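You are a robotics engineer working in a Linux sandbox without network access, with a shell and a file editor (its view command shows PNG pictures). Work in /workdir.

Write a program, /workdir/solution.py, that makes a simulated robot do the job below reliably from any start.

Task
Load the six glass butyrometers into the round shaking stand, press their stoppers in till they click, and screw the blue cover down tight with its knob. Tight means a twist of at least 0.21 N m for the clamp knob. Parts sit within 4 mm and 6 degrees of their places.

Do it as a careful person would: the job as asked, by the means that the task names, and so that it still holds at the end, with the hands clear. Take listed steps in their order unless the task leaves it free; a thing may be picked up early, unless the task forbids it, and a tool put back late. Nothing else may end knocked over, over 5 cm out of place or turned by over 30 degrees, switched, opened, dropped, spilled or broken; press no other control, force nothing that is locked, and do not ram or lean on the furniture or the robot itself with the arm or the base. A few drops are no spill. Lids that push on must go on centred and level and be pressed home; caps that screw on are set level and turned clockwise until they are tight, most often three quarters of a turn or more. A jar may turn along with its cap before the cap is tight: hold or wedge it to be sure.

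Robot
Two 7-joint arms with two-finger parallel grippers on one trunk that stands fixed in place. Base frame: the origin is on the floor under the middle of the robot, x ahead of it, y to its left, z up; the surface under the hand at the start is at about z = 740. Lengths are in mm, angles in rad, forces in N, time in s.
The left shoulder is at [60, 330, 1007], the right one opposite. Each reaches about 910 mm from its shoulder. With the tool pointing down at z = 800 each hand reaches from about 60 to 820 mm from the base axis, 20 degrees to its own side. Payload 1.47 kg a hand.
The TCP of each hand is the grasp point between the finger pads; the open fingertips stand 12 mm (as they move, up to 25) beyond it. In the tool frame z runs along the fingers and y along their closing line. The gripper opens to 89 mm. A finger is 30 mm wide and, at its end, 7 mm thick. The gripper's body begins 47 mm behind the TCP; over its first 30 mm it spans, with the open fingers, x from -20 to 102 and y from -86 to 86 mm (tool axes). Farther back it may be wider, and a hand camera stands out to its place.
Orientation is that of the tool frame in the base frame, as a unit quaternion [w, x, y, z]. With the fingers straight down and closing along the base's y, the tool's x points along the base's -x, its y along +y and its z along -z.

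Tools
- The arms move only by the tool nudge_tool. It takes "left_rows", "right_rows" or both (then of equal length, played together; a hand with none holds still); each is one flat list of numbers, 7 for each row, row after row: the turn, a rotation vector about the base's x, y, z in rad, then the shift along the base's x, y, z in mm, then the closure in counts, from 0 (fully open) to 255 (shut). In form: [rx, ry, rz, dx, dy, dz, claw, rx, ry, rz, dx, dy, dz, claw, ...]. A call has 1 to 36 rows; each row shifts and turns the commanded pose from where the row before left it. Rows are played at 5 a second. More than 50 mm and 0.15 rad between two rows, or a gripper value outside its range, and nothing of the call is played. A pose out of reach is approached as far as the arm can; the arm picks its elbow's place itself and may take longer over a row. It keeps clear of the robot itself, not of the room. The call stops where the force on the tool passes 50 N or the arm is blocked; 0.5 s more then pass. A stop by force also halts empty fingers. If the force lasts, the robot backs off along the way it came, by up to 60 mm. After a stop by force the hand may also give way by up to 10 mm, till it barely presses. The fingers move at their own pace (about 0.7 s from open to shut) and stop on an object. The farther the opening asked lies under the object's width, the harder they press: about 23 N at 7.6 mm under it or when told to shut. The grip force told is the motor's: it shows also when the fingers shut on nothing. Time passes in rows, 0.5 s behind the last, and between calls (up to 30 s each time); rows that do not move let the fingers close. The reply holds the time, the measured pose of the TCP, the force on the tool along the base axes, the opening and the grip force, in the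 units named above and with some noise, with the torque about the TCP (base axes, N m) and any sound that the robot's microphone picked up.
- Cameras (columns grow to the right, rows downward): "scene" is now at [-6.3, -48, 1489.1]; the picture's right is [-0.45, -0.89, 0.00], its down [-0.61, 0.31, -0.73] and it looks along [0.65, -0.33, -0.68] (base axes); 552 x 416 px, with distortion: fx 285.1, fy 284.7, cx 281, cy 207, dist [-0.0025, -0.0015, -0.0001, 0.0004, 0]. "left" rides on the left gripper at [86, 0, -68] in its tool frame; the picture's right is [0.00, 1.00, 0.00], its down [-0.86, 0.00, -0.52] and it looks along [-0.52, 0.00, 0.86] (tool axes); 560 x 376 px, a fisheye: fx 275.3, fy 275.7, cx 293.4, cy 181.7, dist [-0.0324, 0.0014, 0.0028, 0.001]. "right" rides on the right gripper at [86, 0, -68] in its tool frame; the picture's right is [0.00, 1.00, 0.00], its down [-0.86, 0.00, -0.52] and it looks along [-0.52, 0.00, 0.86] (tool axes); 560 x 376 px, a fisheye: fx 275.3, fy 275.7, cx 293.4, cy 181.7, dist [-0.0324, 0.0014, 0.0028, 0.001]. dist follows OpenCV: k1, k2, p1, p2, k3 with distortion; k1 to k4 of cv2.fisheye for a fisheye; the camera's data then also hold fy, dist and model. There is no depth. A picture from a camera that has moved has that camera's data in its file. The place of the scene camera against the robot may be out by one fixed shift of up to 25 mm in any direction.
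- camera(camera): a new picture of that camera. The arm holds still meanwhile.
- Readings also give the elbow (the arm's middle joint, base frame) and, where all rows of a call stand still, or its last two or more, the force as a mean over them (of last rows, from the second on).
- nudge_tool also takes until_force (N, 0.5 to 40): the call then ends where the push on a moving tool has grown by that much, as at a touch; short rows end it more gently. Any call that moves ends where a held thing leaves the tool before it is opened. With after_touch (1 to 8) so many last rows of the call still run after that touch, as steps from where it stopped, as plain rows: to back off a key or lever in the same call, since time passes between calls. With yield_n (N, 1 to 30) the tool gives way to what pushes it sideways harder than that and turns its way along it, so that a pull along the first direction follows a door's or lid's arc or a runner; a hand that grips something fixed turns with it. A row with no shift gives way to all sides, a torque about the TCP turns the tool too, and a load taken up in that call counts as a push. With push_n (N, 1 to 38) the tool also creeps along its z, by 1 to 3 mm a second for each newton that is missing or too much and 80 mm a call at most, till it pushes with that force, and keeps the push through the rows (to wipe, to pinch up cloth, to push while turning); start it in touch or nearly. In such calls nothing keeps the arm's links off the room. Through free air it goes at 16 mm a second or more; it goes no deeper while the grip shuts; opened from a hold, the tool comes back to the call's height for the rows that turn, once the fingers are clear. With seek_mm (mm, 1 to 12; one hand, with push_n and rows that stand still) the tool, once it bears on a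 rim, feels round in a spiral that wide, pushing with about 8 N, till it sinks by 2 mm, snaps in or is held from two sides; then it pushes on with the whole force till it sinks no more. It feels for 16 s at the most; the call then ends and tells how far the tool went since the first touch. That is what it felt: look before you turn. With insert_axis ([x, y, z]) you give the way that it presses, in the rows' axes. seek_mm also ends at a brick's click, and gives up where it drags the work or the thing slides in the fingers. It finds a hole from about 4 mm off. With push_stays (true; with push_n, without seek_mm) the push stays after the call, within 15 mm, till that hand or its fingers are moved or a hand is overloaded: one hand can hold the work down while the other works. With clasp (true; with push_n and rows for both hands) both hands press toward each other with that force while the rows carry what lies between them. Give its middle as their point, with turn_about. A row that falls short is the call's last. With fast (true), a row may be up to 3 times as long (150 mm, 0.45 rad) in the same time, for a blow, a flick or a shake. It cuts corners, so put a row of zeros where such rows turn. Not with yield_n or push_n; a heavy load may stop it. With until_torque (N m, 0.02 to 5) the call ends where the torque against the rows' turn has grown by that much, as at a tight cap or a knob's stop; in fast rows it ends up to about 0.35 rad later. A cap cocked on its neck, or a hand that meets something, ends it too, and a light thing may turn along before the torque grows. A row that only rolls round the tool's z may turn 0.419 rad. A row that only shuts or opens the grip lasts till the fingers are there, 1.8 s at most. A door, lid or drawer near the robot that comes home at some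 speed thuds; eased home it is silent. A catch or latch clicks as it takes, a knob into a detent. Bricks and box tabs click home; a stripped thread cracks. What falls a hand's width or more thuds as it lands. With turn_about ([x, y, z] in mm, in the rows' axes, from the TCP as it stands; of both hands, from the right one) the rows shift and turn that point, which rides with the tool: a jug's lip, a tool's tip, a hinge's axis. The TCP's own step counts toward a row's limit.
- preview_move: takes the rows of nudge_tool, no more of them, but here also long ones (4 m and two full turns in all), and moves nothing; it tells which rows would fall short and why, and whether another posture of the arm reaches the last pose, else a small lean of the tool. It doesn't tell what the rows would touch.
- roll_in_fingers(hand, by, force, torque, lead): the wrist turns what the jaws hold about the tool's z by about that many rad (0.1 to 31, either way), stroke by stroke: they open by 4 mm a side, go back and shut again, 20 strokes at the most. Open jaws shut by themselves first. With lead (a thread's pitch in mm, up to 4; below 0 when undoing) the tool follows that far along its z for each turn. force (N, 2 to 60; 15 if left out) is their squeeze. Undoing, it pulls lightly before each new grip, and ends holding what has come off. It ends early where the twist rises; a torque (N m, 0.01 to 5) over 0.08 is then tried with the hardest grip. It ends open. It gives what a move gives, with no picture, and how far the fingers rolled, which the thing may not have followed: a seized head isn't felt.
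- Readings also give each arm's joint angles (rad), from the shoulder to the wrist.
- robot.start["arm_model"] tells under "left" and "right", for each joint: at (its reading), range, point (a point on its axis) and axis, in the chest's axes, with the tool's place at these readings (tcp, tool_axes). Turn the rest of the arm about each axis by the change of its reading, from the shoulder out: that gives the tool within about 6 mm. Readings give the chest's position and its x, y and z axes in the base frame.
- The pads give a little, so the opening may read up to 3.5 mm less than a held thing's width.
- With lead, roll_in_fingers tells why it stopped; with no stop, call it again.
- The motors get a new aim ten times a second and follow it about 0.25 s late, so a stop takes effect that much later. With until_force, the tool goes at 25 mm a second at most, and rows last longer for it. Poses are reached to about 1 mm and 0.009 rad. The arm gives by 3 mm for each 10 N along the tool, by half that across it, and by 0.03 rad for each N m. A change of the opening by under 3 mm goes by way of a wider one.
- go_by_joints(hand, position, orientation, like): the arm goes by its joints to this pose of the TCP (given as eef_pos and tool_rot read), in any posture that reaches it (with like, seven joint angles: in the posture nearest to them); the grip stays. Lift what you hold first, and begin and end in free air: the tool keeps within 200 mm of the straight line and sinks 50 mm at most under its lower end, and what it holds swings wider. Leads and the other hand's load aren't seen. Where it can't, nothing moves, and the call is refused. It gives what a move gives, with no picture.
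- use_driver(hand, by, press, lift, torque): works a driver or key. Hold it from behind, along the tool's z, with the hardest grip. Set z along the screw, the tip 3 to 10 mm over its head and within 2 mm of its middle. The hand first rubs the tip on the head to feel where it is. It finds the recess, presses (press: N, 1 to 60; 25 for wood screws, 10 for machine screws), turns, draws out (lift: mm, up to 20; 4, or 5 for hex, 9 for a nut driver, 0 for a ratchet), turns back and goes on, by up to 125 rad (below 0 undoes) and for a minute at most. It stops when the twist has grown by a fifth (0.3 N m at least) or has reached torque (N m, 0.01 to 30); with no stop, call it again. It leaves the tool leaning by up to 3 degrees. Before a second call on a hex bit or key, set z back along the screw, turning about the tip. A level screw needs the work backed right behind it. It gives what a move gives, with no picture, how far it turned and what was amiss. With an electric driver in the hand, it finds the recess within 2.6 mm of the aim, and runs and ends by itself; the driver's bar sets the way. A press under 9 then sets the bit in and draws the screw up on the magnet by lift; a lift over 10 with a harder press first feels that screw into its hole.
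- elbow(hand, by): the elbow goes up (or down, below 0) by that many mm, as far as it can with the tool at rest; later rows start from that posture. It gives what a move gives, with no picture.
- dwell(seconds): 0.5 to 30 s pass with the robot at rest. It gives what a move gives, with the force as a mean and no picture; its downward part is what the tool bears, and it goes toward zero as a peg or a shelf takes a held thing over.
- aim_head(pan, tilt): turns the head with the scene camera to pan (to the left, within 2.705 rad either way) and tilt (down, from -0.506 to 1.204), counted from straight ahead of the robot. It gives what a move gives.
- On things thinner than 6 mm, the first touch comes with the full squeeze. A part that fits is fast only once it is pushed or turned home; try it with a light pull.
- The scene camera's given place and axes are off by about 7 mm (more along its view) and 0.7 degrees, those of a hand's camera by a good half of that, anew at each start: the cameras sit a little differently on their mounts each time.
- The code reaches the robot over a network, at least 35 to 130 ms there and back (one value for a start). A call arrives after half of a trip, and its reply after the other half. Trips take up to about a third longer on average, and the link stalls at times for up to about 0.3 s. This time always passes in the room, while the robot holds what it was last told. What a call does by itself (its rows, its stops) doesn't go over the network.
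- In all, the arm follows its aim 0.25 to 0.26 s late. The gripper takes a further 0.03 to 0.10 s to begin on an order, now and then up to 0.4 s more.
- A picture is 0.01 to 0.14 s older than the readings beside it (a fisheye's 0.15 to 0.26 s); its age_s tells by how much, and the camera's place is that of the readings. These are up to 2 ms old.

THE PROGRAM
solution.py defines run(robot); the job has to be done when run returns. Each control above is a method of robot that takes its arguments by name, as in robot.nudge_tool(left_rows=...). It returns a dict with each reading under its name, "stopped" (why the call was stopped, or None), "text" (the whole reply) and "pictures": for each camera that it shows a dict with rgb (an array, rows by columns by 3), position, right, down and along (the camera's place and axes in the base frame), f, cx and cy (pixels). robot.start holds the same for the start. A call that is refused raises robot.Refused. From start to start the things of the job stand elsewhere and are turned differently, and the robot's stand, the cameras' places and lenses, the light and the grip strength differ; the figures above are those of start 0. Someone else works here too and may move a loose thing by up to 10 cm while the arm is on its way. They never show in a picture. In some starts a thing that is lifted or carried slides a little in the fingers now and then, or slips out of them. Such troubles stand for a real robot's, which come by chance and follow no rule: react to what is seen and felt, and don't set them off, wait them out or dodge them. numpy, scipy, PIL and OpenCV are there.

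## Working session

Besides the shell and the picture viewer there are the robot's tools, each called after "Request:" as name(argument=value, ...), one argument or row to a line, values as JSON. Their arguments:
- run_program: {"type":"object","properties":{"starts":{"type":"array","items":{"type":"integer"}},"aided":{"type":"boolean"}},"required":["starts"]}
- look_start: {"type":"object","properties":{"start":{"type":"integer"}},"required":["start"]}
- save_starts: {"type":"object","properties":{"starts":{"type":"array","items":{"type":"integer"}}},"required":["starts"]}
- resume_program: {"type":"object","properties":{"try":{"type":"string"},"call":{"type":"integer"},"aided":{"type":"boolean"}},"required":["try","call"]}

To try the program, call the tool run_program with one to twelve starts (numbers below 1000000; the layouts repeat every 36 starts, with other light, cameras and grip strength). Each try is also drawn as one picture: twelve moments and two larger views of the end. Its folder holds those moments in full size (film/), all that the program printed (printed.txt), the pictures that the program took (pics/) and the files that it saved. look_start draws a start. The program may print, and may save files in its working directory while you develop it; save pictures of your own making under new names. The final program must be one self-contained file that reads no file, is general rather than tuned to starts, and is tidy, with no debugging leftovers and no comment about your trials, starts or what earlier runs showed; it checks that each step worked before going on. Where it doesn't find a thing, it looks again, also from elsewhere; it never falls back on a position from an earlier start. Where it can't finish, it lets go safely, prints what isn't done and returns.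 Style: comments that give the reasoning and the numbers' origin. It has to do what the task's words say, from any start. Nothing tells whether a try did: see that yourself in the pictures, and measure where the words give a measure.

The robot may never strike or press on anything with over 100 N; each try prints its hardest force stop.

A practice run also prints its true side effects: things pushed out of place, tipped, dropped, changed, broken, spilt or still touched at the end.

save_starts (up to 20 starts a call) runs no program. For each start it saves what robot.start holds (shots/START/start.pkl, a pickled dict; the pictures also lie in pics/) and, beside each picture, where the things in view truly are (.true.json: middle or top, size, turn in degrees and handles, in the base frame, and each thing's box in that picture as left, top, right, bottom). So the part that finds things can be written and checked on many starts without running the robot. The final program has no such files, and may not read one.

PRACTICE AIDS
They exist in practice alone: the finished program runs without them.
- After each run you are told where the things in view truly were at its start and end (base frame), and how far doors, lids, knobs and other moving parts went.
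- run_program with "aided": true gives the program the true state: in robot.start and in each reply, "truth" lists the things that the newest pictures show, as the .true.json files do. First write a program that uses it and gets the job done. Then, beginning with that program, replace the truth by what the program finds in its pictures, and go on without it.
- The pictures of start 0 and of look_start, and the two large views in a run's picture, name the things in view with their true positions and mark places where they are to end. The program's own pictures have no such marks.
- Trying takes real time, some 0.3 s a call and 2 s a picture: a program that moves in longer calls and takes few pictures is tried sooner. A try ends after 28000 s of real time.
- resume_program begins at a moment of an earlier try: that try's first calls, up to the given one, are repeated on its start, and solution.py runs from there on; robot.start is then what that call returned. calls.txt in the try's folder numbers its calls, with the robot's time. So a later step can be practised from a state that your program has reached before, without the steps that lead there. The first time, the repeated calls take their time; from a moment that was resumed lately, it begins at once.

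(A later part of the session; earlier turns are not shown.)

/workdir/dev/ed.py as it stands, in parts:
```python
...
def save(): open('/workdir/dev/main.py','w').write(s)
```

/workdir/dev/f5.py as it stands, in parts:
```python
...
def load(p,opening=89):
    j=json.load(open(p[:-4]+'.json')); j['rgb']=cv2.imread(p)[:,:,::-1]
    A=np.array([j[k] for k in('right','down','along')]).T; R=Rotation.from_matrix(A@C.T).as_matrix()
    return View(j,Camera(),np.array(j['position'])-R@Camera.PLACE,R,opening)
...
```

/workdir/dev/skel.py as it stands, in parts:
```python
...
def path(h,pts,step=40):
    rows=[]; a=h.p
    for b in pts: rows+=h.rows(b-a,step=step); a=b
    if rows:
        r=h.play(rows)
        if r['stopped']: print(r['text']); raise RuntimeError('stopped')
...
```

Request:
run_program(
  starts=[180,181,182,183,184,185,186,187,188,189,190,191],
)

```text
start 180: the program ran to its end; ended at 830 s after 484 calls; force stops 0; side effects: none; picture: runs/065_start180/film.png
truly, at the start (base frame, mm): shaking stand middle [655.0, -402.0, 865.0], turned -162.0 degrees; butyrometer middle [502.0, -446.0, 841.0], turned -135.0 degrees; butyrometer middle [442.0, -506.0, 841.0], turned -135.0 degrees; butyrometer middle [555.0, -499.0, 841.0], turned -135.0 degrees; butyrometer middle [495.0, -559.0, 841.0], turned -135.0 degrees; butyrometer middle [608.0, -552.0, 841.0], turned -135.0 degrees; butyrometer middle [548.0, -612.0, 841.0], turned -135.0 degrees; stand cover middle [850.0, -271.0, 755.0], turned -125.0 degrees; rubber stopper middle [646.0, -172.0, 759.0], turned -135.0 degrees; rubber stopper middle [688.0, -130.0, 759.0], turned -135.0 degrees; rubber stopper middle [682.0, -209.0, 759.0], turned -135.0 degrees; rubber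 stopper middle [725.0, -166.0, 759.0], turned -135.0 degrees; rubber stopper middle [719.0, -246.0, 759.0], turned -135.0 degrees; rubber stopper middle [762.0, -203.0, 759.0], turned -135.0 degrees; clamp knob middle [778.0, -122.0, 751.0], turned -125.0 degrees
truly, at the end (base frame, mm): shaking stand middle [655.0, -401.0, 865.0], turned -162.0 degrees; butyrometer middle [606.0, -418.0, 841.0], turned -155.0 degrees; butyrometer middle [705.0, -385.0, 841.0], turned -115.0 degrees; butyrometer middle [617.0, -366.0, 841.0], turned -105.0 degrees; butyrometer middle [667.0, -351.0, 841.0], turned -163.0 degrees; butyrometer middle [645.0, -452.0, 841.0], turned -93.0 degrees; stand cover middle [656.0, -401.0, 960.0], turned -103.0 degrees; rubber stopper middle [645.0, -452.0, 937.0], turned -95.0 degrees; rubber stopper middle [606.0, -418.0, 937.0], turned -156.0 degrees; rubber stopper middle [694.0, -436.0, 937.0], turned -175.0 degrees; rubber stopper middle [617.0, -366.0, 937.0], turned -125.0 degrees; rubber stopper middle [705.0, -385.0, 937.0], turned -135.0 degrees; rubber stopper middle [667.0, -351.0, 937.0], turned 178.0 degrees; clamp knob middle [655.0, -401.0, 987.0], turned -100.0 degrees
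Done: six butyrometers loaded and stoppered, the cover on and its knob tight.

start 181: the program ran to its end; ended at 903 s after 516 calls; force stops 0; side effects: none; picture: runs/065_start181/film.png
truly, at the start (base frame, mm): shaking stand middle [664.0, -402.0, 865.0], turned -121.0 degrees; butyrometer middle [502.0, -446.0, 841.0], turned -135.0 degrees; butyrometer middle [442.0, -506.0, 841.0], turned -135.0 degrees; butyrometer middle [555.0, -499.0, 841.0], turned -135.0 degrees; butyrometer middle [495.0, -559.0, 841.0], turned -135.0 degrees; butyrometer middle [608.0, -552.0, 841.0], turned -135.0 degrees; butyrometer middle [548.0, -612.0, 841.0], turned -135.0 degrees; stand cover middle [838.0, -294.0, 755.0], turned -146.0 degrees; rubber stopper middle [646.0, -172.0, 759.0], turned -135.0 degrees; rubber stopper middle [688.0, -130.0, 759.0], turned -135.0 degrees; rubber stopper middle [682.0, -209.0, 759.0], turned -135.0 degrees; rubber stopper middle [725.0, -166.0, 759.0], turned -135.0 degrees; rubber stopper middle [719.0, -246.0, 759.0], turned -135.0 degrees; rubber stopper middle [762.0, -203.0, 759.0], turned -135.0 degrees; clamp knob middle [818.0, -116.0, 751.0], turned -129.0 degrees
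truly, at the end (base frame, mm): shaking stand middle [665.0, -401.0, 865.0], turned -121.0 degrees; butyrometer middle [640.0, -356.0, 841.0], turned -125.0 degrees; butyrometer middle [638.0, -446.0, 841.0], turned -114.0 degrees; butyrometer middle [692.0, -357.0, 841.0], turned -75.0 degrees; butyrometer middle [689.0, -447.0, 841.0], turned -174.0 degrees; butyrometer middle [717.0, -403.0, 841.0], turned -126.0 degrees; butyrometer middle [613.0, -400.0, 841.0], turned -174.0 degrees; stand cover middle [665.0, -402.0, 960.0], turned -123.0 degrees; rubber stopper middle [638.0, -446.0, 937.0], turned -115.0 degrees; rubber stopper middle [613.0, -400.0, 937.0], turned -176.0 degrees; rubber stopper middle [689.0, -447.0, 937.0], turned 175.0 degrees; rubber stopper middle [640.0, -356.0, 937.0], turned -135.0 degrees; rubber stopper middle [717.0, -403.0, 937.0], turned -146.0 degrees; rubber stopper middle [692.0, -357.0, 937.0], turned -175.0 degrees; clamp knob middle [665.0, -401.0, 987.0], turned -116.0 degrees
Done: six butyrometers loaded and stoppered, the cover on and its knob tight.

start 182: the program ran to its end; ended at 831 s after 449 calls; force stops 0; side effects: none; picture: runs/065_start182/film.png
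truly, at the start (base frame, mm): shaking stand middle [662.0, -412.0, 865.0], turned -162.0 degrees; butyrometer middle [502.0, -446.0, 841.0], turned -135.0 degrees; butyrometer middle [442.0, -506.0, 841.0], turned -135.0 degrees; butyrometer middle [555.0, -499.0, 841.0], turned -135.0 degrees; butyrometer middle [495.0, -559.0, 841.0], turned -135.0 degrees; butyrometer middle [608.0, -552.0, 841.0], turned -135.0 degrees; butyrometer middle [548.0, -612.0, 841.0], turned -135.0 degrees; stand cover middle [891.0, -294.0, 755.0], turned -132.0 degrees; rubber stopper middle [646.0, -172.0, 759.0], turned -135.0 degrees; rubber stopper middle [688.0, -130.0, 759.0], turned -135.0 degrees; rubber stopper middle [682.0, -209.0, 759.0], turned -135.0 degrees; rubber stopper middle [725.0, -166.0, 759.0], turned -135.0 degrees; rubber stopper middle [719.0, -246.0, 759.0], turned -135.0 degrees; rubber stopper middle [762.0, -203.0, 759.0], turned -135.0 degrees; clamp knob middle [772.0, -104.0, 751.0], turned -114.0 degrees
truly, at the end (base frame, mm): shaking stand middle [662.0, -412.0, 865.0], turned -162.0 degrees; butyrometer middle [613.0, -428.0, 841.0], turned -155.0 degrees; butyrometer middle [711.0, -395.0, 841.0], turned -115.0 degrees; butyrometer middle [623.0, -376.0, 841.0], turned -105.0 degrees; butyrometer middle [672.0, -360.0, 841.0], turned -165.0 degrees; butyrometer middle [651.0, -462.0, 841.0], turned -94.0 degrees; stand cover middle [662.0, -411.0, 960.0], turned -102.0 degrees; rubber stopper middle [651.0, -462.0, 937.0], turned -95.0 degrees; rubber stopper middle [613.0, -428.0, 937.0], turned -155.0 degrees; rubber stopper middle [700.0, -447.0, 937.0], turned -175.0 degrees; rubber stopper middle [623.0, -376.0, 937.0], turned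 -125.0 degrees; rubber stopper middle [711.0, -395.0, 937.0], turned -135.0 degrees; rubber stopper middle [672.0, -360.0, 937.0], turned -175.0 degrees; clamp knob middle [662.0, -412.0, 987.0], turned -100.0 degrees
Done: six butyrometers loaded and stoppered, the cover on and its knob tight.

start 183: the program ran to its end; ended at 798 s after 435 calls; force stops 0; side effects: none; picture: runs/065_start183/film.png
truly, at the start (base frame, mm): shaking stand middle [675.0, -410.0, 865.0], turned -128.0 degrees; butyrometer middle [502.0, -445.0, 841.0], turned -135.0 degrees; butyrometer middle [442.0, -506.0, 841.0], turned -135.0 degrees; butyrometer middle [555.0, -499.0, 841.0], turned -135.0 degrees; butyrometer middle [495.0, -559.0, 841.0], turned -135.0 degrees; butyrometer middle [608.0, -552.0, 841.0], turned -135.0 degrees; butyrometer middle [548.0, -612.0, 841.0], turned -135.0 degrees; stand cover middle [857.0, -282.0, 755.0], turned -158.0 degrees; rubber stopper middle [646.0, -172.0, 759.0], turned -135.0 degrees; rubber stopper middle [688.0, -129.0, 759.0], turned -135.0 degrees; rubber stopper middle [682.0, -209.0, 759.0], turned -135.0 degrees; rubber stopper middle [725.0, -166.0, 759.0], turned -135.0 degrees; rubber stopper middle [719.0, -245.0, 759.0], turned -135.0 degrees; rubber stopper middle [762.0, -203.0, 759.0], turned -135.0 degrees; clamp knob middle [820.0, -113.0, 751.0], turned -148.0 degrees
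truly, at the end (base frame, mm): shaking stand middle [675.0, -410.0, 865.0], turned -128.0 degrees; butyrometer middle [655.0, -362.0, 841.0], turned -125.0 degrees; butyrometer middle [643.0, -451.0, 841.0], turned -124.0 degrees; butyrometer middle [707.0, -370.0, 841.0], turned -85.0 degrees; butyrometer middle [694.0, -459.0, 841.0], turned -75.0 degrees; butyrometer middle [623.0, -402.0, 841.0], turned -65.0 degrees; stand cover middle [675.0, -410.0, 960.0], turned -128.0 degrees; rubber stopper middle [655.0, -362.0, 937.0], turned -145.0 degrees; rubber stopper middle [623.0, -402.0, 937.0], turned 175.0 degrees; rubber stopper middle [707.0, -370.0, 937.0], turned 175.0 degrees; rubber stopper middle [643.0, -451.0, 937.0], turned -105.0 degrees; rubber stopper middle [727.0, -417.0, 937.0], turned -145.0 degrees; rubber stopper middle [694.0, -459.0, 937.0], turned -145.0 degrees; clamp knob middle [675.0, -410.0, 987.0], turned -130.0 degrees
Done: six butyrometers loaded and stoppered, the cover on and its knob tight.

start 184: the program ran to its end; ended at 849 s after 481 calls; force stops 0; side effects: none; picture: runs/065_start184/film.png
truly, at the start (base frame, mm): shaking stand middle [663.0, -368.0, 865.0], turned -120.0 degrees; butyrometer middle [502.0, -446.0, 841.0], turned -135.0 degrees; butyrometer middle [442.0, -506.0, 841.0], turned -135.0 degrees; butyrometer middle [555.0, -499.0, 841.0], turned -135.0 degrees; butyrometer middle [495.0, -559.0, 841.0], turned -135.0 degrees; butyrometer middle [608.0, -552.0, 841.0], turned -135.0 degrees; butyrometer middle [548.0, -612.0, 841.0], turned -135.0 degrees; stand cover middle [883.0, -273.0, 755.0], turned -129.0 degrees; rubber stopper middle [646.0, -172.0, 759.0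], turned -135.0 degrees; rubber stopper middle [688.0, -130.0, 759.0], turned -135.0 degrees; rubber stopper middle [682.0, -209.0, 759.0], turned -135.0 degrees; rubber stopper middle [725.0, -166.0, 759.0], turned -135.0 degrees; rubber stopper middle [719.0, -246.0, 759.0], turned -135.0 degrees; rubber stopper middle [762.0, -203.0, 759.0], turned -135.0 degrees; clamp knob middle [758.0, -71.0, 751.0], turned -165.0 degrees
truly, at the end (base frame, mm): shaking stand middle [663.0, -368.0, 865.0], turned -120.0 degrees; butyrometer middle [611.0, -368.0, 841.0], turned -175.0 degrees; butyrometer middle [688.0, -323.0, 841.0], turned -74.0 degrees; butyrometer middle [636.0, -323.0, 841.0], turned -125.0 degrees; butyrometer middle [637.0, -413.0, 841.0], turned -114.0 degrees; stand cover middle [663.0, -369.0, 960.0], turned -120.0 degrees; rubber stopper middle [637.0, -413.0, 937.0], turned -115.0 degrees; rubber stopper middle [611.0, -368.0, 937.0], turned -175.0 degrees; rubber stopper middle [689.0, -413.0, 937.0], turned 174.0 degrees; rubber stopper middle [636.0, -323.0, 937.0], turned -135.0 degrees; rubber stopper middle [715.0, -368.0, 937.0], turned -85.0 degrees; rubber stopper middle [688.0, -323.0, 937.0], turned -175.0 degrees; clamp knob middle [663.0, -368.0, 987.0], turned -160.0 degrees
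Done: six butyrometers loaded and stoppered, the cover on and its knob tight.

start 185: the program ran to its end; ended at 856 s after 507 calls; force stops 0; side effects: none; picture: runs/065_start185/film.png
truly, at the start (base frame, mm): shaking stand middle [682.0, -418.0, 865.0], turned -157.0 degrees; butyrometer middle [502.0, -446.0, 841.0], turned -135.0 degrees; butyrometer middle [442.0, -506.0, 841.0], turned -135.0 degrees; butyrometer middle [555.0, -499.0, 841.0], turned -135.0 degrees; butyrometer middle [495.0, -559.0, 841.0], turned -135.0 degrees; butyrometer middle [608.0, -552.0, 841.0], turned -135.0 degrees; butyrometer middle [548.0, -612.0, 841.0], turned -135.0 degrees; stand cover middle [823.0, -291.0, 755.0], turned -138.0 degrees; rubber stopper middle [646.0, -172.0, 759.0], turned -135.0 degrees; rubber stopper middle [688.0, -130.0, 759.0], turned -135.0 degrees; rubber stopper middle [682.0, -209.0, 759.0], turned -135.0 degrees; rubber stopper middle [725.0, -166.0, 759.0], turned -135.0 degrees; rubber stopper middle [719.0, -246.0, 759.0], turned -135.0 degrees; rubber stopper middle [762.0, -203.0, 759.0], turned -135.0 degrees; clamp knob middle [903.0, -175.0, 751.0], turned -163.0 degrees
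truly, at the end (base frame, mm): shaking stand middle [681.0, -418.0, 865.0], turned -157.0 degrees; butyrometer middle [723.0, -448.0, 841.0], turned -55.0 degrees; butyrometer middle [633.0, -438.0, 841.0], turned -155.0 degrees; butyrometer middle [729.0, -397.0, 841.0], turned 174.0 degrees; butyrometer middle [639.0, -387.0, 841.0], turned -96.0 degrees; butyrometer middle [688.0, -366.0, 841.0], turned -154.0 degrees; butyrometer middle [675.0, -470.0, 841.0], turned -85.0 degrees; stand cover middle [681.0, -418.0, 960.0], turned -98.0 degrees; rubber stopper middle [688.0, -366.0, 937.0], turned -156.0 degrees; rubber stopper middle [640.0, -387.0, 937.0], turned -126.0 degrees; rubber stopper middle [729.0, -397.0, 937.0], turned -86.0 degrees; rubber stopper middle [633.0, -438.0, 937.0], turned -126.0 degrees; rubber stopper middle [723.0, -448.0, 937.0], turned -126.0 degrees; rubber stopper middle [675.0, -470.0, 937.0], turned -86.0 degrees; clamp knob middle [681.0, -418.0, 987.0], turned -168.0 degrees
Done: six butyrometers loaded and stoppered, the cover on and its knob tight.

start 186: the program ran to its end; ended at 887 s after 531 calls; force stops 0; side effects: none; picture: runs/065_start186/film.png
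truly, at the start (base frame, mm): shaking stand middle [670.0, -383.0, 865.0], turned -142.0 degrees; butyrometer middle [502.0, -446.0, 841.0], turned -135.0 degrees; butyrometer middle [442.0, -506.0, 841.0], turned -135.0 degrees; butyrometer middle [555.0, -499.0, 841.0], turned -135.0 degrees; butyrometer middle [495.0, -559.0, 841.0], turned -135.0 degrees; butyrometer middle [608.0, -552.0, 841.0], turned -135.0 degrees; butyrometer middle [548.0, -612.0, 841.0], turned -135.0 degrees; stand cover middle [846.0, -298.0, 755.0], turned -128.0 degrees; rubber stopper middle [646.0, -172.0, 759.0], turned -135.0 degrees; rubber stopper middle [688.0, -130.0, 759.0], turned -135.0 degrees; rubber stopper middle [682.0, -209.0, 759.0], turned -135.0 degrees; rubber stopper middle [725.0, -166.0, 759.0], turned -135.0 degrees; rubber stopper middle [719.0, -246.0, 759.0], turned -135.0 degrees; rubber stopper middle [762.0, -203.0, 759.0], turned -135.0 degrees; clamp knob middle [770.0, -98.0, 751.0], turned -139.0 degrees
truly, at the end (base frame, mm): shaking stand middle [670.0, -383.0, 865.0], turned -142.0 degrees; butyrometer middle [663.0, -332.0, 841.0], turned -147.0 degrees; butyrometer middle [622.0, -364.0, 841.0], turned -85.0 degrees; butyrometer middle [629.0, -416.0, 841.0], turned -135.0 degrees; stand cover middle [671.0, -383.0, 960.0], turned -82.0 degrees; rubber stopper middle [663.0, -332.0, 937.0], turned -155.0 degrees; rubber stopper middle [622.0, -364.0, 937.0], turned -75.0 degrees; rubber stopper middle [711.0, -351.0, 937.0], turned -55.0 degrees; rubber stopper middle [629.0, -416.0, 937.0], turned -135.0 degrees; rubber stopper middle [719.0, -402.0, 937.0], turned -104.0 degrees; rubber stopper middle [678.0, -435.0, 937.0], turned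 -76.0 degrees; clamp knob middle [670.0, -383.0, 987.0], turned -123.0 degrees
Done: six butyrometers loaded and stoppered, the cover on and its knob tight.

start 187: the program ran to its end; ended at 795 s after 440 calls; force stops 0; side effects: none; picture: runs/065_start187/film.png
truly, at the start (base frame, mm): shaking stand middle [661.0, -418.0, 865.0], turned -109.0 degrees; butyrometer middle [502.0, -445.0, 841.0], turned -135.0 degrees; butyrometer middle [442.0, -506.0, 841.0], turned -135.0 degrees; butyrometer middle [555.0, -499.0, 841.0], turned -135.0 degrees; butyrometer middle [495.0, -559.0, 841.0], turned -135.0 degrees; butyrometer middle [608.0, -552.0, 841.0], turned -135.0 degrees; butyrometer middle [548.0, -612.0, 841.0], turned -135.0 degrees; stand cover middle [900.0, -316.0, 755.0], turned -133.0 degrees; rubber stopper middle [646.0, -172.0, 759.0], turned -135.0 degrees; rubber stopper middle [688.0, -129.0, 759.0], turned -135.0 degrees; rubber stopper middle [682.0, -209.0, 759.0], turned -135.0 degrees; rubber stopper middle [725.0, -166.0, 759.0], turned -135.0 degrees; rubber stopper middle [719.0, -245.0, 759.0], turned -135.0 degrees; rubber stopper middle [762.0, -203.0, 759.0], turned -135.0 degrees; clamp knob middle [756.0, -100.0, 751.0], turned -169.0 degrees
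truly, at the end (base frame, mm): shaking stand middle [661.0, -418.0, 865.0], turned -109.0 degrees; butyrometer middle [695.0, -456.0, 841.0], turned -165.0 degrees; butyrometer middle [610.0, -427.0, 841.0], turned -165.0 degrees; butyrometer middle [713.0, -407.0, 841.0], turned -115.0 degrees; butyrometer middle [627.0, -378.0, 841.0], turned -114.0 degrees; butyrometer middle [679.0, -369.0, 841.0], turned -165.0 degrees; butyrometer middle [644.0, -466.0, 841.0], turned -95.0 degrees; stand cover middle [661.0, -417.0, 960.0], turned -109.0 degrees; rubber stopper middle [644.0, -466.0, 937.0], turned -105.0 degrees; rubber stopper middle [610.0, -427.0, 937.0], turned -165.0 degrees; rubber stopper middle [695.0, -456.0, 937.0], turned -175.0 degrees; rubber stopper middle [627.0, -378.0, 937.0], turned -125.0 degrees; rubber stopper middle [713.0, -408.0, 937.0], turned -135.0 degrees; rubber stopper middle [679.0, -369.0, 937.0], turned -165.0 degrees; clamp knob middle [661.0, -418.0, 987.0], turned -154.0 degrees
Done: six butyrometers loaded and stoppered, the cover on and its knob tight.

start 188: the program ran to its end; ended at 1432 s after 823 calls; force stops 0; side effects: none; picture: runs/065_start188/film.png
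truly, at the start (base frame, mm): shaking stand middle [681.0, -445.0, 865.0], turned -133.0 degrees; butyrometer middle [502.0, -446.0, 841.0], turned -135.0 degrees; butyrometer middle [442.0, -506.0, 841.0], turned -135.0 degrees; butyrometer middle [555.0, -499.0, 841.0], turned -135.0 degrees; butyrometer middle [495.0, -559.0, 841.0], turned -135.0 degrees; butyrometer middle [608.0, -552.0, 841.0], turned -135.0 degrees; butyrometer middle [548.0, -612.0, 841.0], turned -135.0 degrees; stand cover middle [866.0, -253.0, 755.0], turned -138.0 degrees; rubber stopper middle [646.0, -172.0, 759.0], turned -135.0 degrees; rubber stopper middle [688.0, -130.0, 759.0], turned -135.0 degrees; rubber stopper middle [682.0, -209.0, 759.0], turned -135.0 degrees; rubber stopper middle [725.0, -166.0, 759.0], turned -135.0 degrees; rubber stopper middle [719.0, -246.0, 759.0], turned -135.0 degrees; rubber stopper middle [762.0, -203.0, 759.0], turned -135.0 degrees; clamp knob middle [731.0, -71.0, 751.0], turned -139.0 degrees
truly, at the end (base frame, mm): shaking stand middle [680.0, -444.0, 865.0], turned -132.0 degrees; butyrometer middle [664.0, -395.0, 841.0], turned -134.0 degrees; butyrometer middle [645.0, -483.0, 841.0], turned -121.0 degrees; butyrometer middle [732.0, -455.0, 841.0], turned -123.0 degrees; butyrometer middle [629.0, -434.0, 841.0], turned -74.0 degrees; butyrometer middle [715.0, -406.0, 841.0], turned -172.0 degrees; butyrometer middle [697.0, -493.0, 841.0], turned -83.0 degrees; stand cover middle [680.0, -444.0, 960.0], turned -132.0 degrees; rubber stopper middle [664.0, -395.0, 937.0], turned -134.0 degrees; rubber stopper middle [629.0, -434.0, 937.0], turned -86.0 degrees; rubber stopper middle [715.0, -406.0, 937.0], turned -104.0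 degrees; rubber stopper middle [645.0, -483.0, 937.0], turned -124.0 degrees; rubber stopper middle [732.0, -455.0, 937.0], turned -135.0 degrees; rubber stopper middle [697.0, -493.0, 937.0], turned -144.0 degrees; clamp knob middle [680.0, -444.0, 987.0], turned -126.0 degrees
Trouble: the butyrometer is not in the fingers
Trouble: stopped in row 1 (right hand): the held thing left the tool; the commanded pose is now the measured one
Trouble: the elbow comes too near the wall
Done: six butyrometers loaded and stoppered, the cover on and its knob tight.

start 189: the program ran to its end; ended at 832 s after 500 calls; force stops 0; side effects: none; picture: runs/065_start189/film.png
truly, at the start (base frame, mm): shaking stand middle [691.0, -426.0, 865.0], turned -147.0 degrees; butyrometer middle [502.0, -446.0, 841.0], turned -135.0 degrees; butyrometer middle [442.0, -506.0, 841.0], turned -135.0 degrees; butyrometer middle [555.0, -499.0, 841.0], turned -135.0 degrees; butyrometer middle [495.0, -559.0, 841.0], turned -135.0 degrees; butyrometer middle [608.0, -552.0, 841.0], turned -135.0 degrees; butyrometer middle [548.0, -612.0, 841.0], turned -135.0 degrees; stand cover middle [867.0, -249.0, 755.0], turned -138.0 degrees; rubber stopper middle [646.0, -172.0, 759.0], turned -135.0 degrees; rubber stopper middle [688.0, -130.0, 759.0], turned -135.0 degrees; rubber stopper middle [682.0, -209.0, 759.0], turned -135.0 degrees; rubber stopper middle [725.0, -166.0, 759.0], turned -135.0 degrees; rubber stopper middle [719.0, -246.0, 759.0], turned -135.0 degrees; rubber stopper middle [762.0, -203.0, 759.0], turned -135.0 degrees; clamp knob middle [720.0, -91.0, 751.0], turned -136.0 degrees
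truly, at the end (base frame, mm): shaking stand middle [691.0, -426.0, 865.0], turned -147.0 degrees; butyrometer middle [688.0, -375.0, 841.0], turned -145.0 degrees; butyrometer middle [647.0, -454.0, 841.0], turned -143.0 degrees; butyrometer middle [738.0, -450.0, 841.0], turned -135.0 degrees; butyrometer middle [693.0, -479.0, 841.0], turned -84.0 degrees; butyrometer middle [734.0, -397.0, 841.0], turned 177.0 degrees; butyrometer middle [645.0, -403.0, 841.0], turned -85.0 degrees; stand cover middle [691.0, -426.0, 960.0], turned -148.0 degrees; rubber stopper middle [688.0, -375.0, 937.0], turned -146.0 degrees; rubber stopper middle [645.0, -403.0, 937.0], turned 174.0 degrees; rubber stopper middle [734.0, -397.0, 937.0], turned -125.0 degrees; rubber stopper middle [647.0, -454.0, 937.0], turned -135.0 degrees; rubber stopper middle [738.0, -450.0, 937.0], turned -142.0 degrees; rubber stopper middle [693.0, -478.0, 937.0], turned -100.0 degrees; clamp knob middle [691.0, -426.0, 987.0], turned -154.0 degrees
Trouble: the cover is not where it was
Done: six butyrometers loaded and stoppered, the cover on and its knob tight.

start 190: the program ran to its end; ended at 876 s after 495 calls; force stops 0; side effects: none; picture: runs/065_start190/film.png
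truly, at the start (base frame, mm): shaking stand middle [650.0, -379.0, 865.0], turned -145.0 degrees; butyrometer middle [502.0, -446.0, 841.0], turned -135.0 degrees; butyrometer middle [442.0, -506.0, 841.0], turned -135.0 degrees; butyrometer middle [555.0, -499.0, 841.0], turned -135.0 degrees; butyrometer middle [495.0, -559.0, 841.0], turned -135.0 degrees; butyrometer middle [608.0, -552.0, 841.0], turned -135.0 degrees; butyrometer middle [548.0, -612.0, 841.0], turned -135.0 degrees; stand cover middle [861.0, -286.0, 755.0], turned -135.0 degrees; rubber stopper middle [646.0, -172.0, 759.0], turned -135.0 degrees; rubber stopper middle [688.0, -130.0, 759.0], turned -135.0 degrees; rubber stopper middle [682.0, -209.0, 759.0], turned -135.0 degrees; rubber stopper middle [725.0, -166.0, 759.0], turned -135.0 degrees; rubber stopper middle [719.0, -246.0, 759.0], turned -135.0 degrees; rubber stopper middle [762.0, -203.0, 759.0], turned -135.0 degrees; clamp knob middle [798.0, -83.0, 751.0], turned -106.0 degrees
truly, at the end (base frame, mm): shaking stand middle [650.0, -379.0, 865.0], turned -145.0 degrees; butyrometer middle [646.0, -327.0, 841.0], turned -144.0 degrees; butyrometer middle [655.0, -430.0, 841.0], turned -75.0 degrees; butyrometer middle [693.0, -348.0, 841.0], turned -94.0 degrees; butyrometer middle [603.0, -356.0, 841.0], turned -85.0 degrees; butyrometer middle [697.0, -400.0, 841.0], turned -145.0 degrees; butyrometer middle [608.0, -409.0, 841.0], turned -134.0 degrees; stand cover middle [651.0, -379.0, 960.0], turned -85.0 degrees; rubber stopper middle [655.0, -430.0, 937.0], turned -56.0 degrees; rubber stopper middle [603.0, -356.0, 937.0], turned -116.0 degrees; rubber stopper middle [693.0, -348.0, 937.0], turned -55.0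 degrees; rubber stopper middle [608.0, -409.0, 937.0], turned -115.0 degrees; rubber stopper middle [697.0, -400.0, 937.0], turned -96.0 degrees; rubber stopper middle [646.0, -327.0, 937.0], turned -166.0 degrees; clamp knob middle [650.0, -379.0, 987.0], turned -84.0 degrees
Done: six butyrometers loaded and stoppered, the cover on and its knob tight.

start 191: the program ran to its end; ended at 820 s after 465 calls; force stops 0; side effects: none; picture: runs/065_start191/film.png
truly, at the start (base frame, mm): shaking stand middle [635.0, -390.0, 865.0], turned -124.0 degrees; butyrometer middle [502.0, -446.0, 841.0], turned -135.0 degrees; butyrometer middle [442.0, -506.0, 841.0], turned -135.0 degrees; butyrometer middle [555.0, -499.0, 841.0], turned -135.0 degrees; butyrometer middle [495.0, -559.0, 841.0], turned -135.0 degrees; butyrometer middle [608.0, -552.0, 841.0], turned -135.0 degrees; butyrometer middle [548.0, -612.0, 841.0], turned -135.0 degrees; stand cover middle [803.0, -306.0, 755.0], turned -134.0 degrees; rubber stopper middle [646.0, -172.0, 759.0], turned -135.0 degrees; rubber stopper middle [688.0, -130.0, 759.0], turned -135.0 degrees; rubber stopper middle [682.0, -209.0, 759.0], turned -135.0 degrees; rubber stopper middle [725.0, -166.0, 759.0], turned -135.0 degrees; rubber stopper middle [719.0, -246.0, 759.0], turned -135.0 degrees; rubber stopper middle [762.0, -203.0, 759.0], turned -135.0 degrees; clamp knob middle [813.0, -143.0, 751.0], turned -130.0 degrees
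truly, at the end (base frame, mm): shaking stand middle [635.0, -391.0, 865.0], turned -124.0 degrees; butyrometer middle [687.0, -395.0, 841.0], turned -135.0 degrees; butyrometer middle [583.0, -387.0, 841.0], turned -67.0 degrees; butyrometer middle [664.0, -347.0, 841.0], turned -86.0 degrees; butyrometer middle [658.0, -438.0, 841.0], turned 175.0 degrees; butyrometer middle [613.0, -343.0, 841.0], turned -125.0 degrees; butyrometer middle [606.0, -434.0, 841.0], turned -125.0 degrees; stand cover middle [635.0, -390.0, 960.0], turned -125.0 degrees; rubber stopper middle [664.0, -347.0, 937.0], turned 175.0 degrees; rubber stopper middle [583.0, -387.0, 937.0], turned -145.0 degrees; rubber stopper middle [658.0, -438.0, 937.0], turned 165.0 degrees; rubber stopper middle [613.0, -343.0, 937.0], turned -146.0 degrees; rubber stopper middle [687.0, -395.0, 937.0], turned -145.0 degrees; rubber stopper middle [606.0, -434.0, 937.0], turned -95.0 degrees; clamp knob middle [635.0, -391.0, 987.0], turned -98.0 degrees
Done: six butyrometers loaded and stoppered, the cover on and its knob tight.
```

```bash
cd /workdir && ls runs/065_start188/film runs/065_start186/film && ls runs/065_start188/pics | wc -l && ls runs/065_start188/pics | tail -20 && ls dev | head -100
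```

```text
runs/065_start186/film:
00_0s.png
01_34s.png
02_59s.png
03_104s.png
04_153s.png
05_195s.png
06_272s.png
07_337s.png
08_469s.png
09_647s.png
10_722s.png
11_887s.png

runs/065_start188/film:
00_0s.png
01_47s.png
02_93s.png
03_146s.png
04_228s.png
05_317s.png
06_488s.png
07_640s.png
08_803s.png
09_1011s.png
10_1194s.png
11_1432s.png
178
797_right.json
797_right.png
809_right.json
809_right.png
812_left.json
812_left.png
819_right.json
819_right.png
826_right.json
826_right.png
831_right.json
831_right.png
838_right.json
838_right.png
860_right.json
860_right.png
872_right.json
872_right.png
884_right.json
884_right.png
bundle.pkl
crop.py
e40.py
e41.py
e42.py
e43.py
e44.py
e50.py
e51.py
e52.py
ed.py
elb.py
ev.py
exp.py
f1.py
f5.py
g1.py
g10.py
g11.py
g2.py
g3.py
g4.py
g5.py
g6.py
g7.py
g8.py
g9.py
geo.py
h1.py
h2.py
h3.py
h4.py
h5.py
h6.py
inject.py
kin.py
lib0.py
lib1.py
lik.py
lik2.py
logs.py
m1.py
m2.py
m3.py
m4.py
main.py
main_shift.py
main_v1.py
main_v10.py
main_v2.py
main_v3.py
main_v4.py
main_v5.py
main_v6.py
main_v7.py
main_v8.py
main_v9.py
mk.sh
mount0.npy
mounts.pkl
p1.py
plan.py
proto.py
q1.py
q2.py
rec.sh
rp.py
s1.py
s10.py
s11.py
s12.py
s13.py
s14.py
s2.py
s3.py
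s4.py
s5.py
s6.py
s7.py
s8.py
s9.py
see.py
sheet.py
skel.py
summ.py
t1.py
t10.py
t2.py
t3.py
t4.py
t5.py
t6.py
t7.py
t8.py
t9.py
tr.py
u1.py
u10.py
u2.py
u3.py
```

View /workdir/runs/065_start188/film.png

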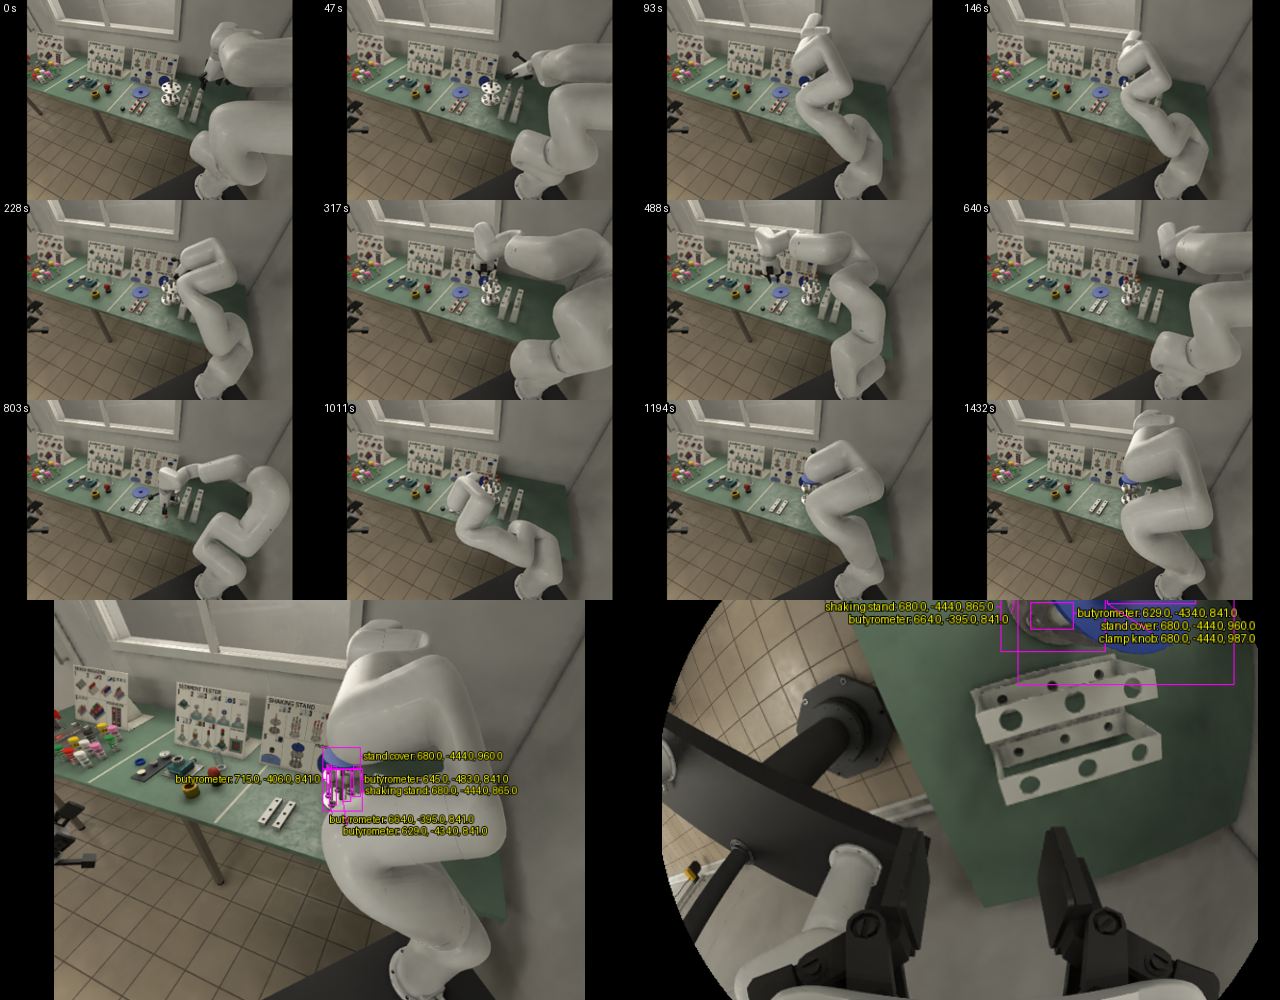

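```bash
cd /workdir && cat > dev/endsheet.py <<'EOF'
import sys, glob, os, json
import numpy as np
from PIL import Image, ImageDraw
run = sys.argv[1]
dirs = sorted(glob.glob('runs/%s_start*' % run))
W, H = 320, 215
sheet = Image.new('RGB', (4 * W, 6 * H))
for k, d in enumerate(dirs):
    pics = sorted(glob.glob(d + '/pics/*.png'), key=lambda f: int(os.path.basename(f).split('_')[0]))
    left = max(i for i, f in enumerate(pics) if f.endswith('left.png'))
    rights = [f for f in pics[:left] if f.endswith('right.png')]
    # the look at the stoppers from tilt 45 that precedes the cover
    best = None
    for f in rights[::-1]:
        j = json.load(open(f[:-4] + '.json'))
        a = np.array(j['along'])
        az = np.degrees(np.arctan2(j['right'][0], -j['right'][1]))
        if abs(az - 20) < 2 and abs(np.degrees(np.arccos(-a[2])) - 13.8) < 2:
            best = f
            break
    for m, f in enumerate((best or rights[-3], pics[-1])):
        im = Image.open(f).convert('RGB').resize((W, H), Image.LANCZOS)
        ImageDraw.Draw(im).text((4, 4), d[-3:] + ' ' + os.path.basename(f), fill=(255, 255, 0))
        sheet.paste(im, (((k % 2) * 2 + m) * W, (k // 2) * H))
sheet.save('v/end_%s.png' % run)
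EOF
python3 dev/endsheet.py 065
```

```text
(no output)
```

View /workdir/v/end_065.png

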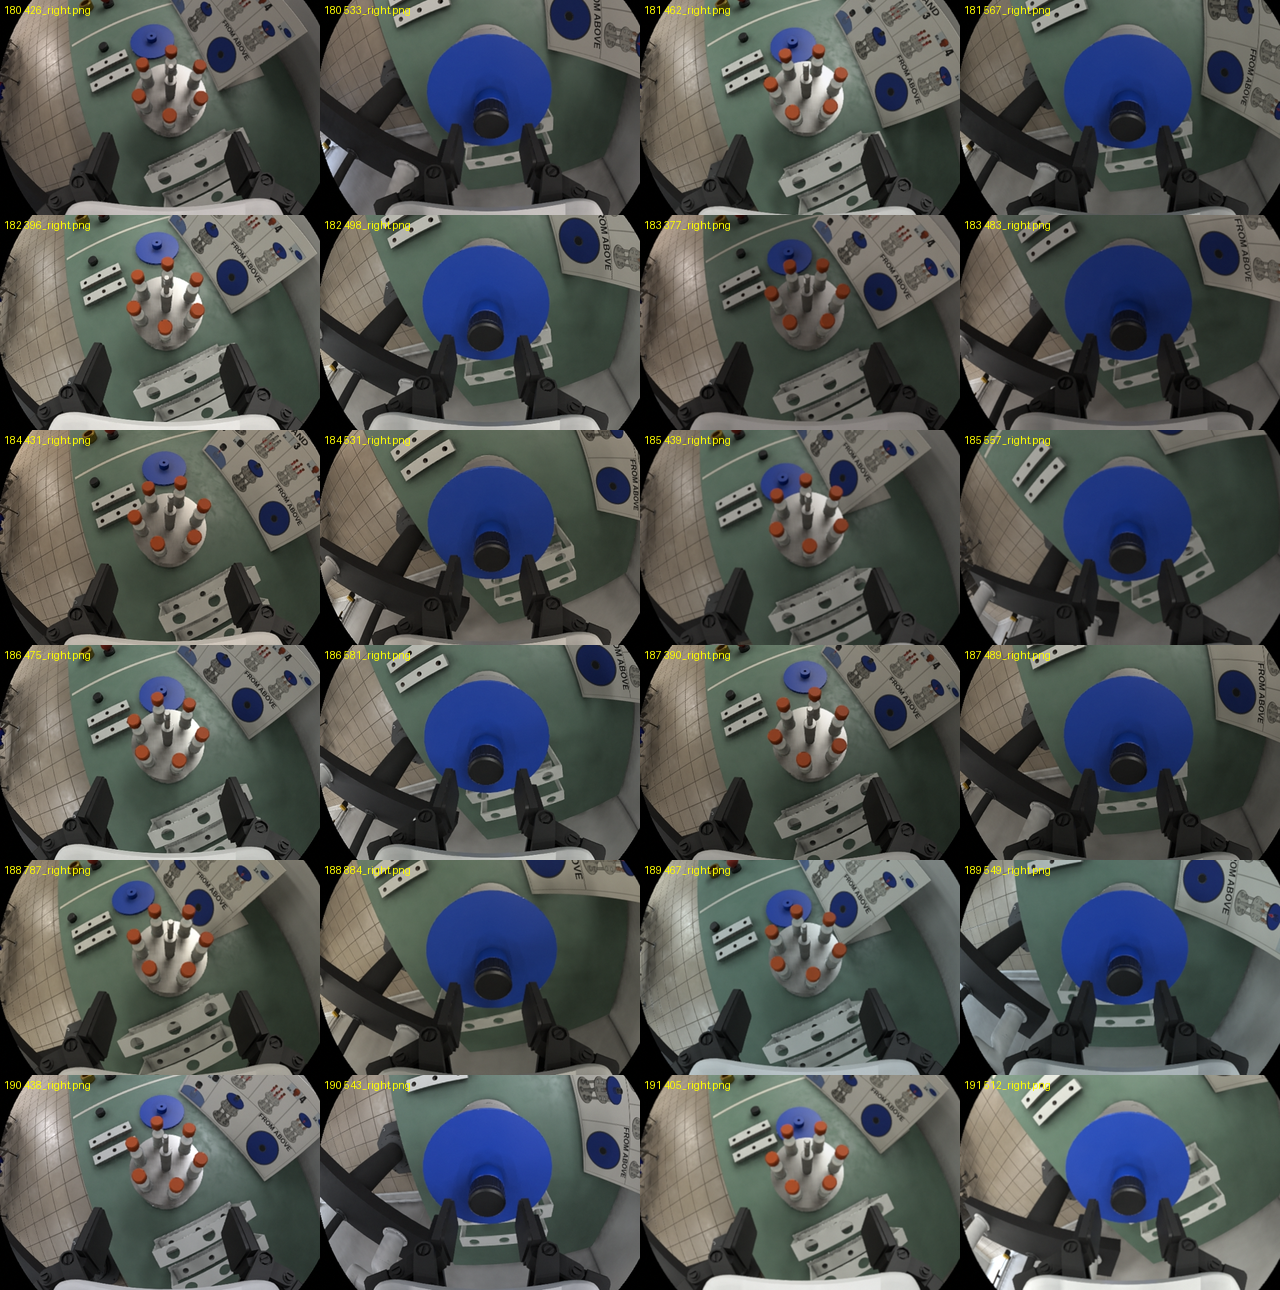

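```bash
cd /workdir && grep -n -v -E "nudge_tool|dwell|camera" runs/065_start188/calls.txt | head -40; ls runs/065_start188/pics | grep png | tr '\n' ' '; echo; ls runs/065_start189/pics | grep png | tr '\n' ' '; grep -n go_by runs/065_start189/calls.txt
```

```text
222:222 298.5 s go_by_joints
433:433 602.5 s go_by_joints
568:568 826.8 s elbow
571:571 829.7 s elbow
573:573 831.7 s elbow
580:580 842.5 s go_by_joints
814:814 1336.4 s roll_in_fingers
815:815 1397.9 s roll_in_fingers
816:816 1422.1 s roll_in_fingers
000_left.png 000_right.png 000_scene.png 019_right.png 025_right.png 029_right.png 035_right.png 041_right.png 046_right.png 052_right.png 055_right.png 060_right.png 066_right.png 079_right.png 085_right.png 104_right.png 115_right.png 120_right.png 140_right.png 150_right.png 154_right.png 172_right.png 183_right.png 187_right.png 207_right.png 215_right.png 220_right.png 245_right.png 265_right.png 269_right.png 273_right.png 282_right.png 292_right.png 301_right.png 320_right.png 331_right.png 346_right.png 358_right.png 377_right.png 388_right.png 405_right.png 417_right.png 437_right.png 450_right.png 466_right.png 489_right.png 493_right.png 497_right.png 501_right.png 506_right.png 510_right.png 515_right.png 520_right.png 524_right.png 531_right.png 541_right.png 550_right.png 595_right.png 605_right.png 617_right.png 642_right.png 646_right.png 650_right.png 654_right.png 658_right.png 663_right.png 668_right.png 674_right.png 679_right.png 686_right.png 695_right.png 704_right.png 738_right.png 745_right.png 752_right.png 760_right.png 771_right.png 787_right.png 791_right.png 797_right.png 809_right.png 812_left.png 819_right.png 826_right.png 831_right.png 838_right.png 860_right.png 872_right.png 884_right.png 
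000_left.png 000_right.png 000_scene.png 022_right.png 028_right.png 032_right.png 037_right.png 043_right.png 047_right.png 053_right.png 057_right.png 060_right.png 066_right.png 075_right.png 081_right.png 097_right.png 108_right.png 113_right.png 135_right.png 147_right.png 152_right.png 168_right.png 177_right.png 181_right.png 197_right.png 205_right.png 213_right.png 233_right.png 242_right.png 253_right.png 268_right.png 277_right.png 296_right.png 307_right.png 324_right.png 333_right.png 352_right.png 363_right.png 382_right.png 391_right.png 406_right.png 416_right.png 426_right.png 435_right.png 441_right.png 453_right.png 458_right.png 462_right.png 467_right.png 473_right.png 480_right.png 491_right.png 494_left.png 502_right.png 508_right.png 512_right.png 521_right.png 537_right.png 549_right.png 399:399 551.9 s go_by_joints
```

```bash
cd /workdir && python3 - <<'EOF'
from PIL import Image, ImageDraw
items=[('188',n) for n in (245,273,292,466,497,531,541,595,605,650,686,738)]+[('189',n) for n in (32,416,426,441)]
W,H=320,215
s=Image.new('RGB',(4*W,4*H))
for k,(r,n) in enumerate(items):
    im=Image.open('runs/065_start%s/pics/%03d_right.png'%(r,n)).convert('RGB').resize((W,H),Image.LANCZOS)
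    ImageDraw.Draw(im).text((4,4),'%s %d'%(r,n),fill=(255,255,0))
    s.paste(im,((k%4)*W,(k//4)*H))
s.save('v/trouble_065.png')
EOF
cmp solution.py runs/065_start188/solution.py && echo "solution.py is the tested one"
```

```text
solution.py is the tested one
```

View /workdir/v/trouble_065.png

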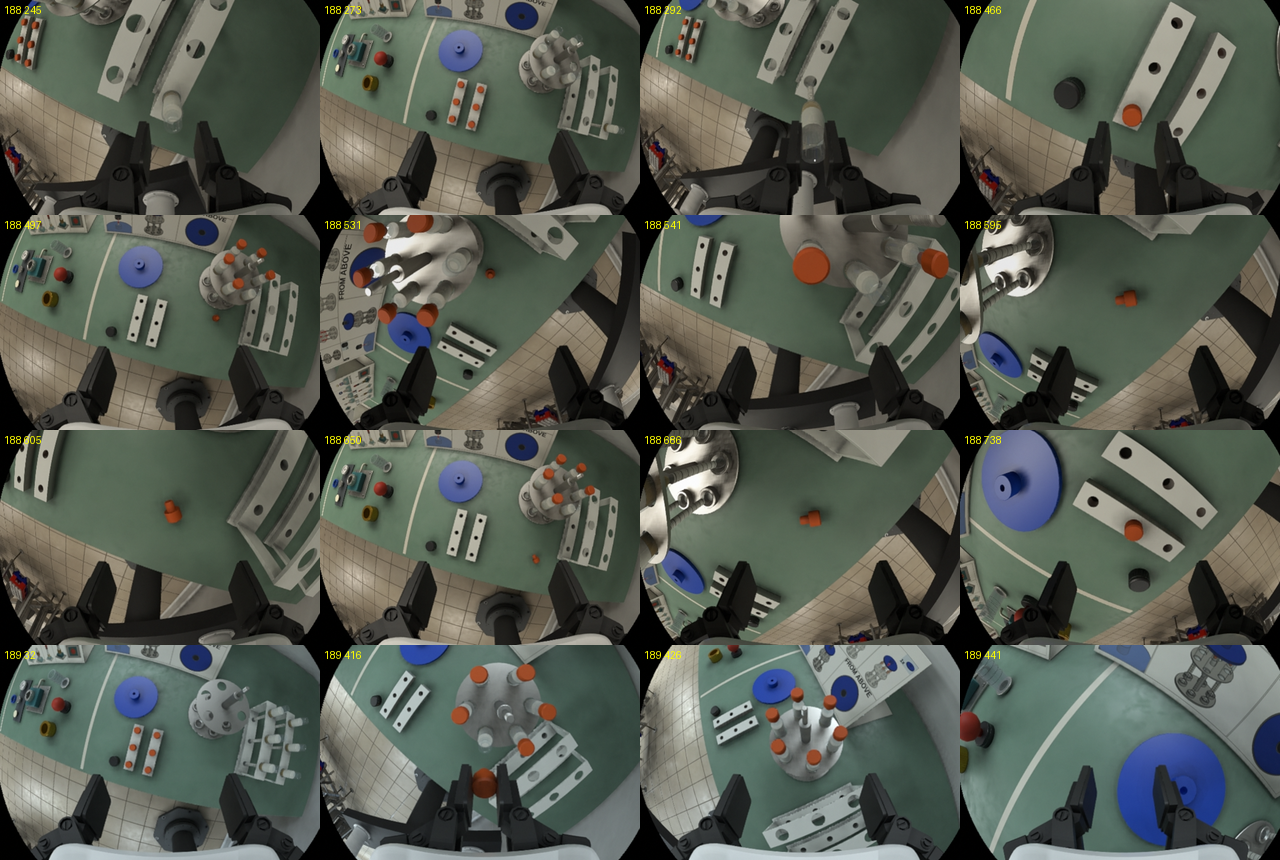

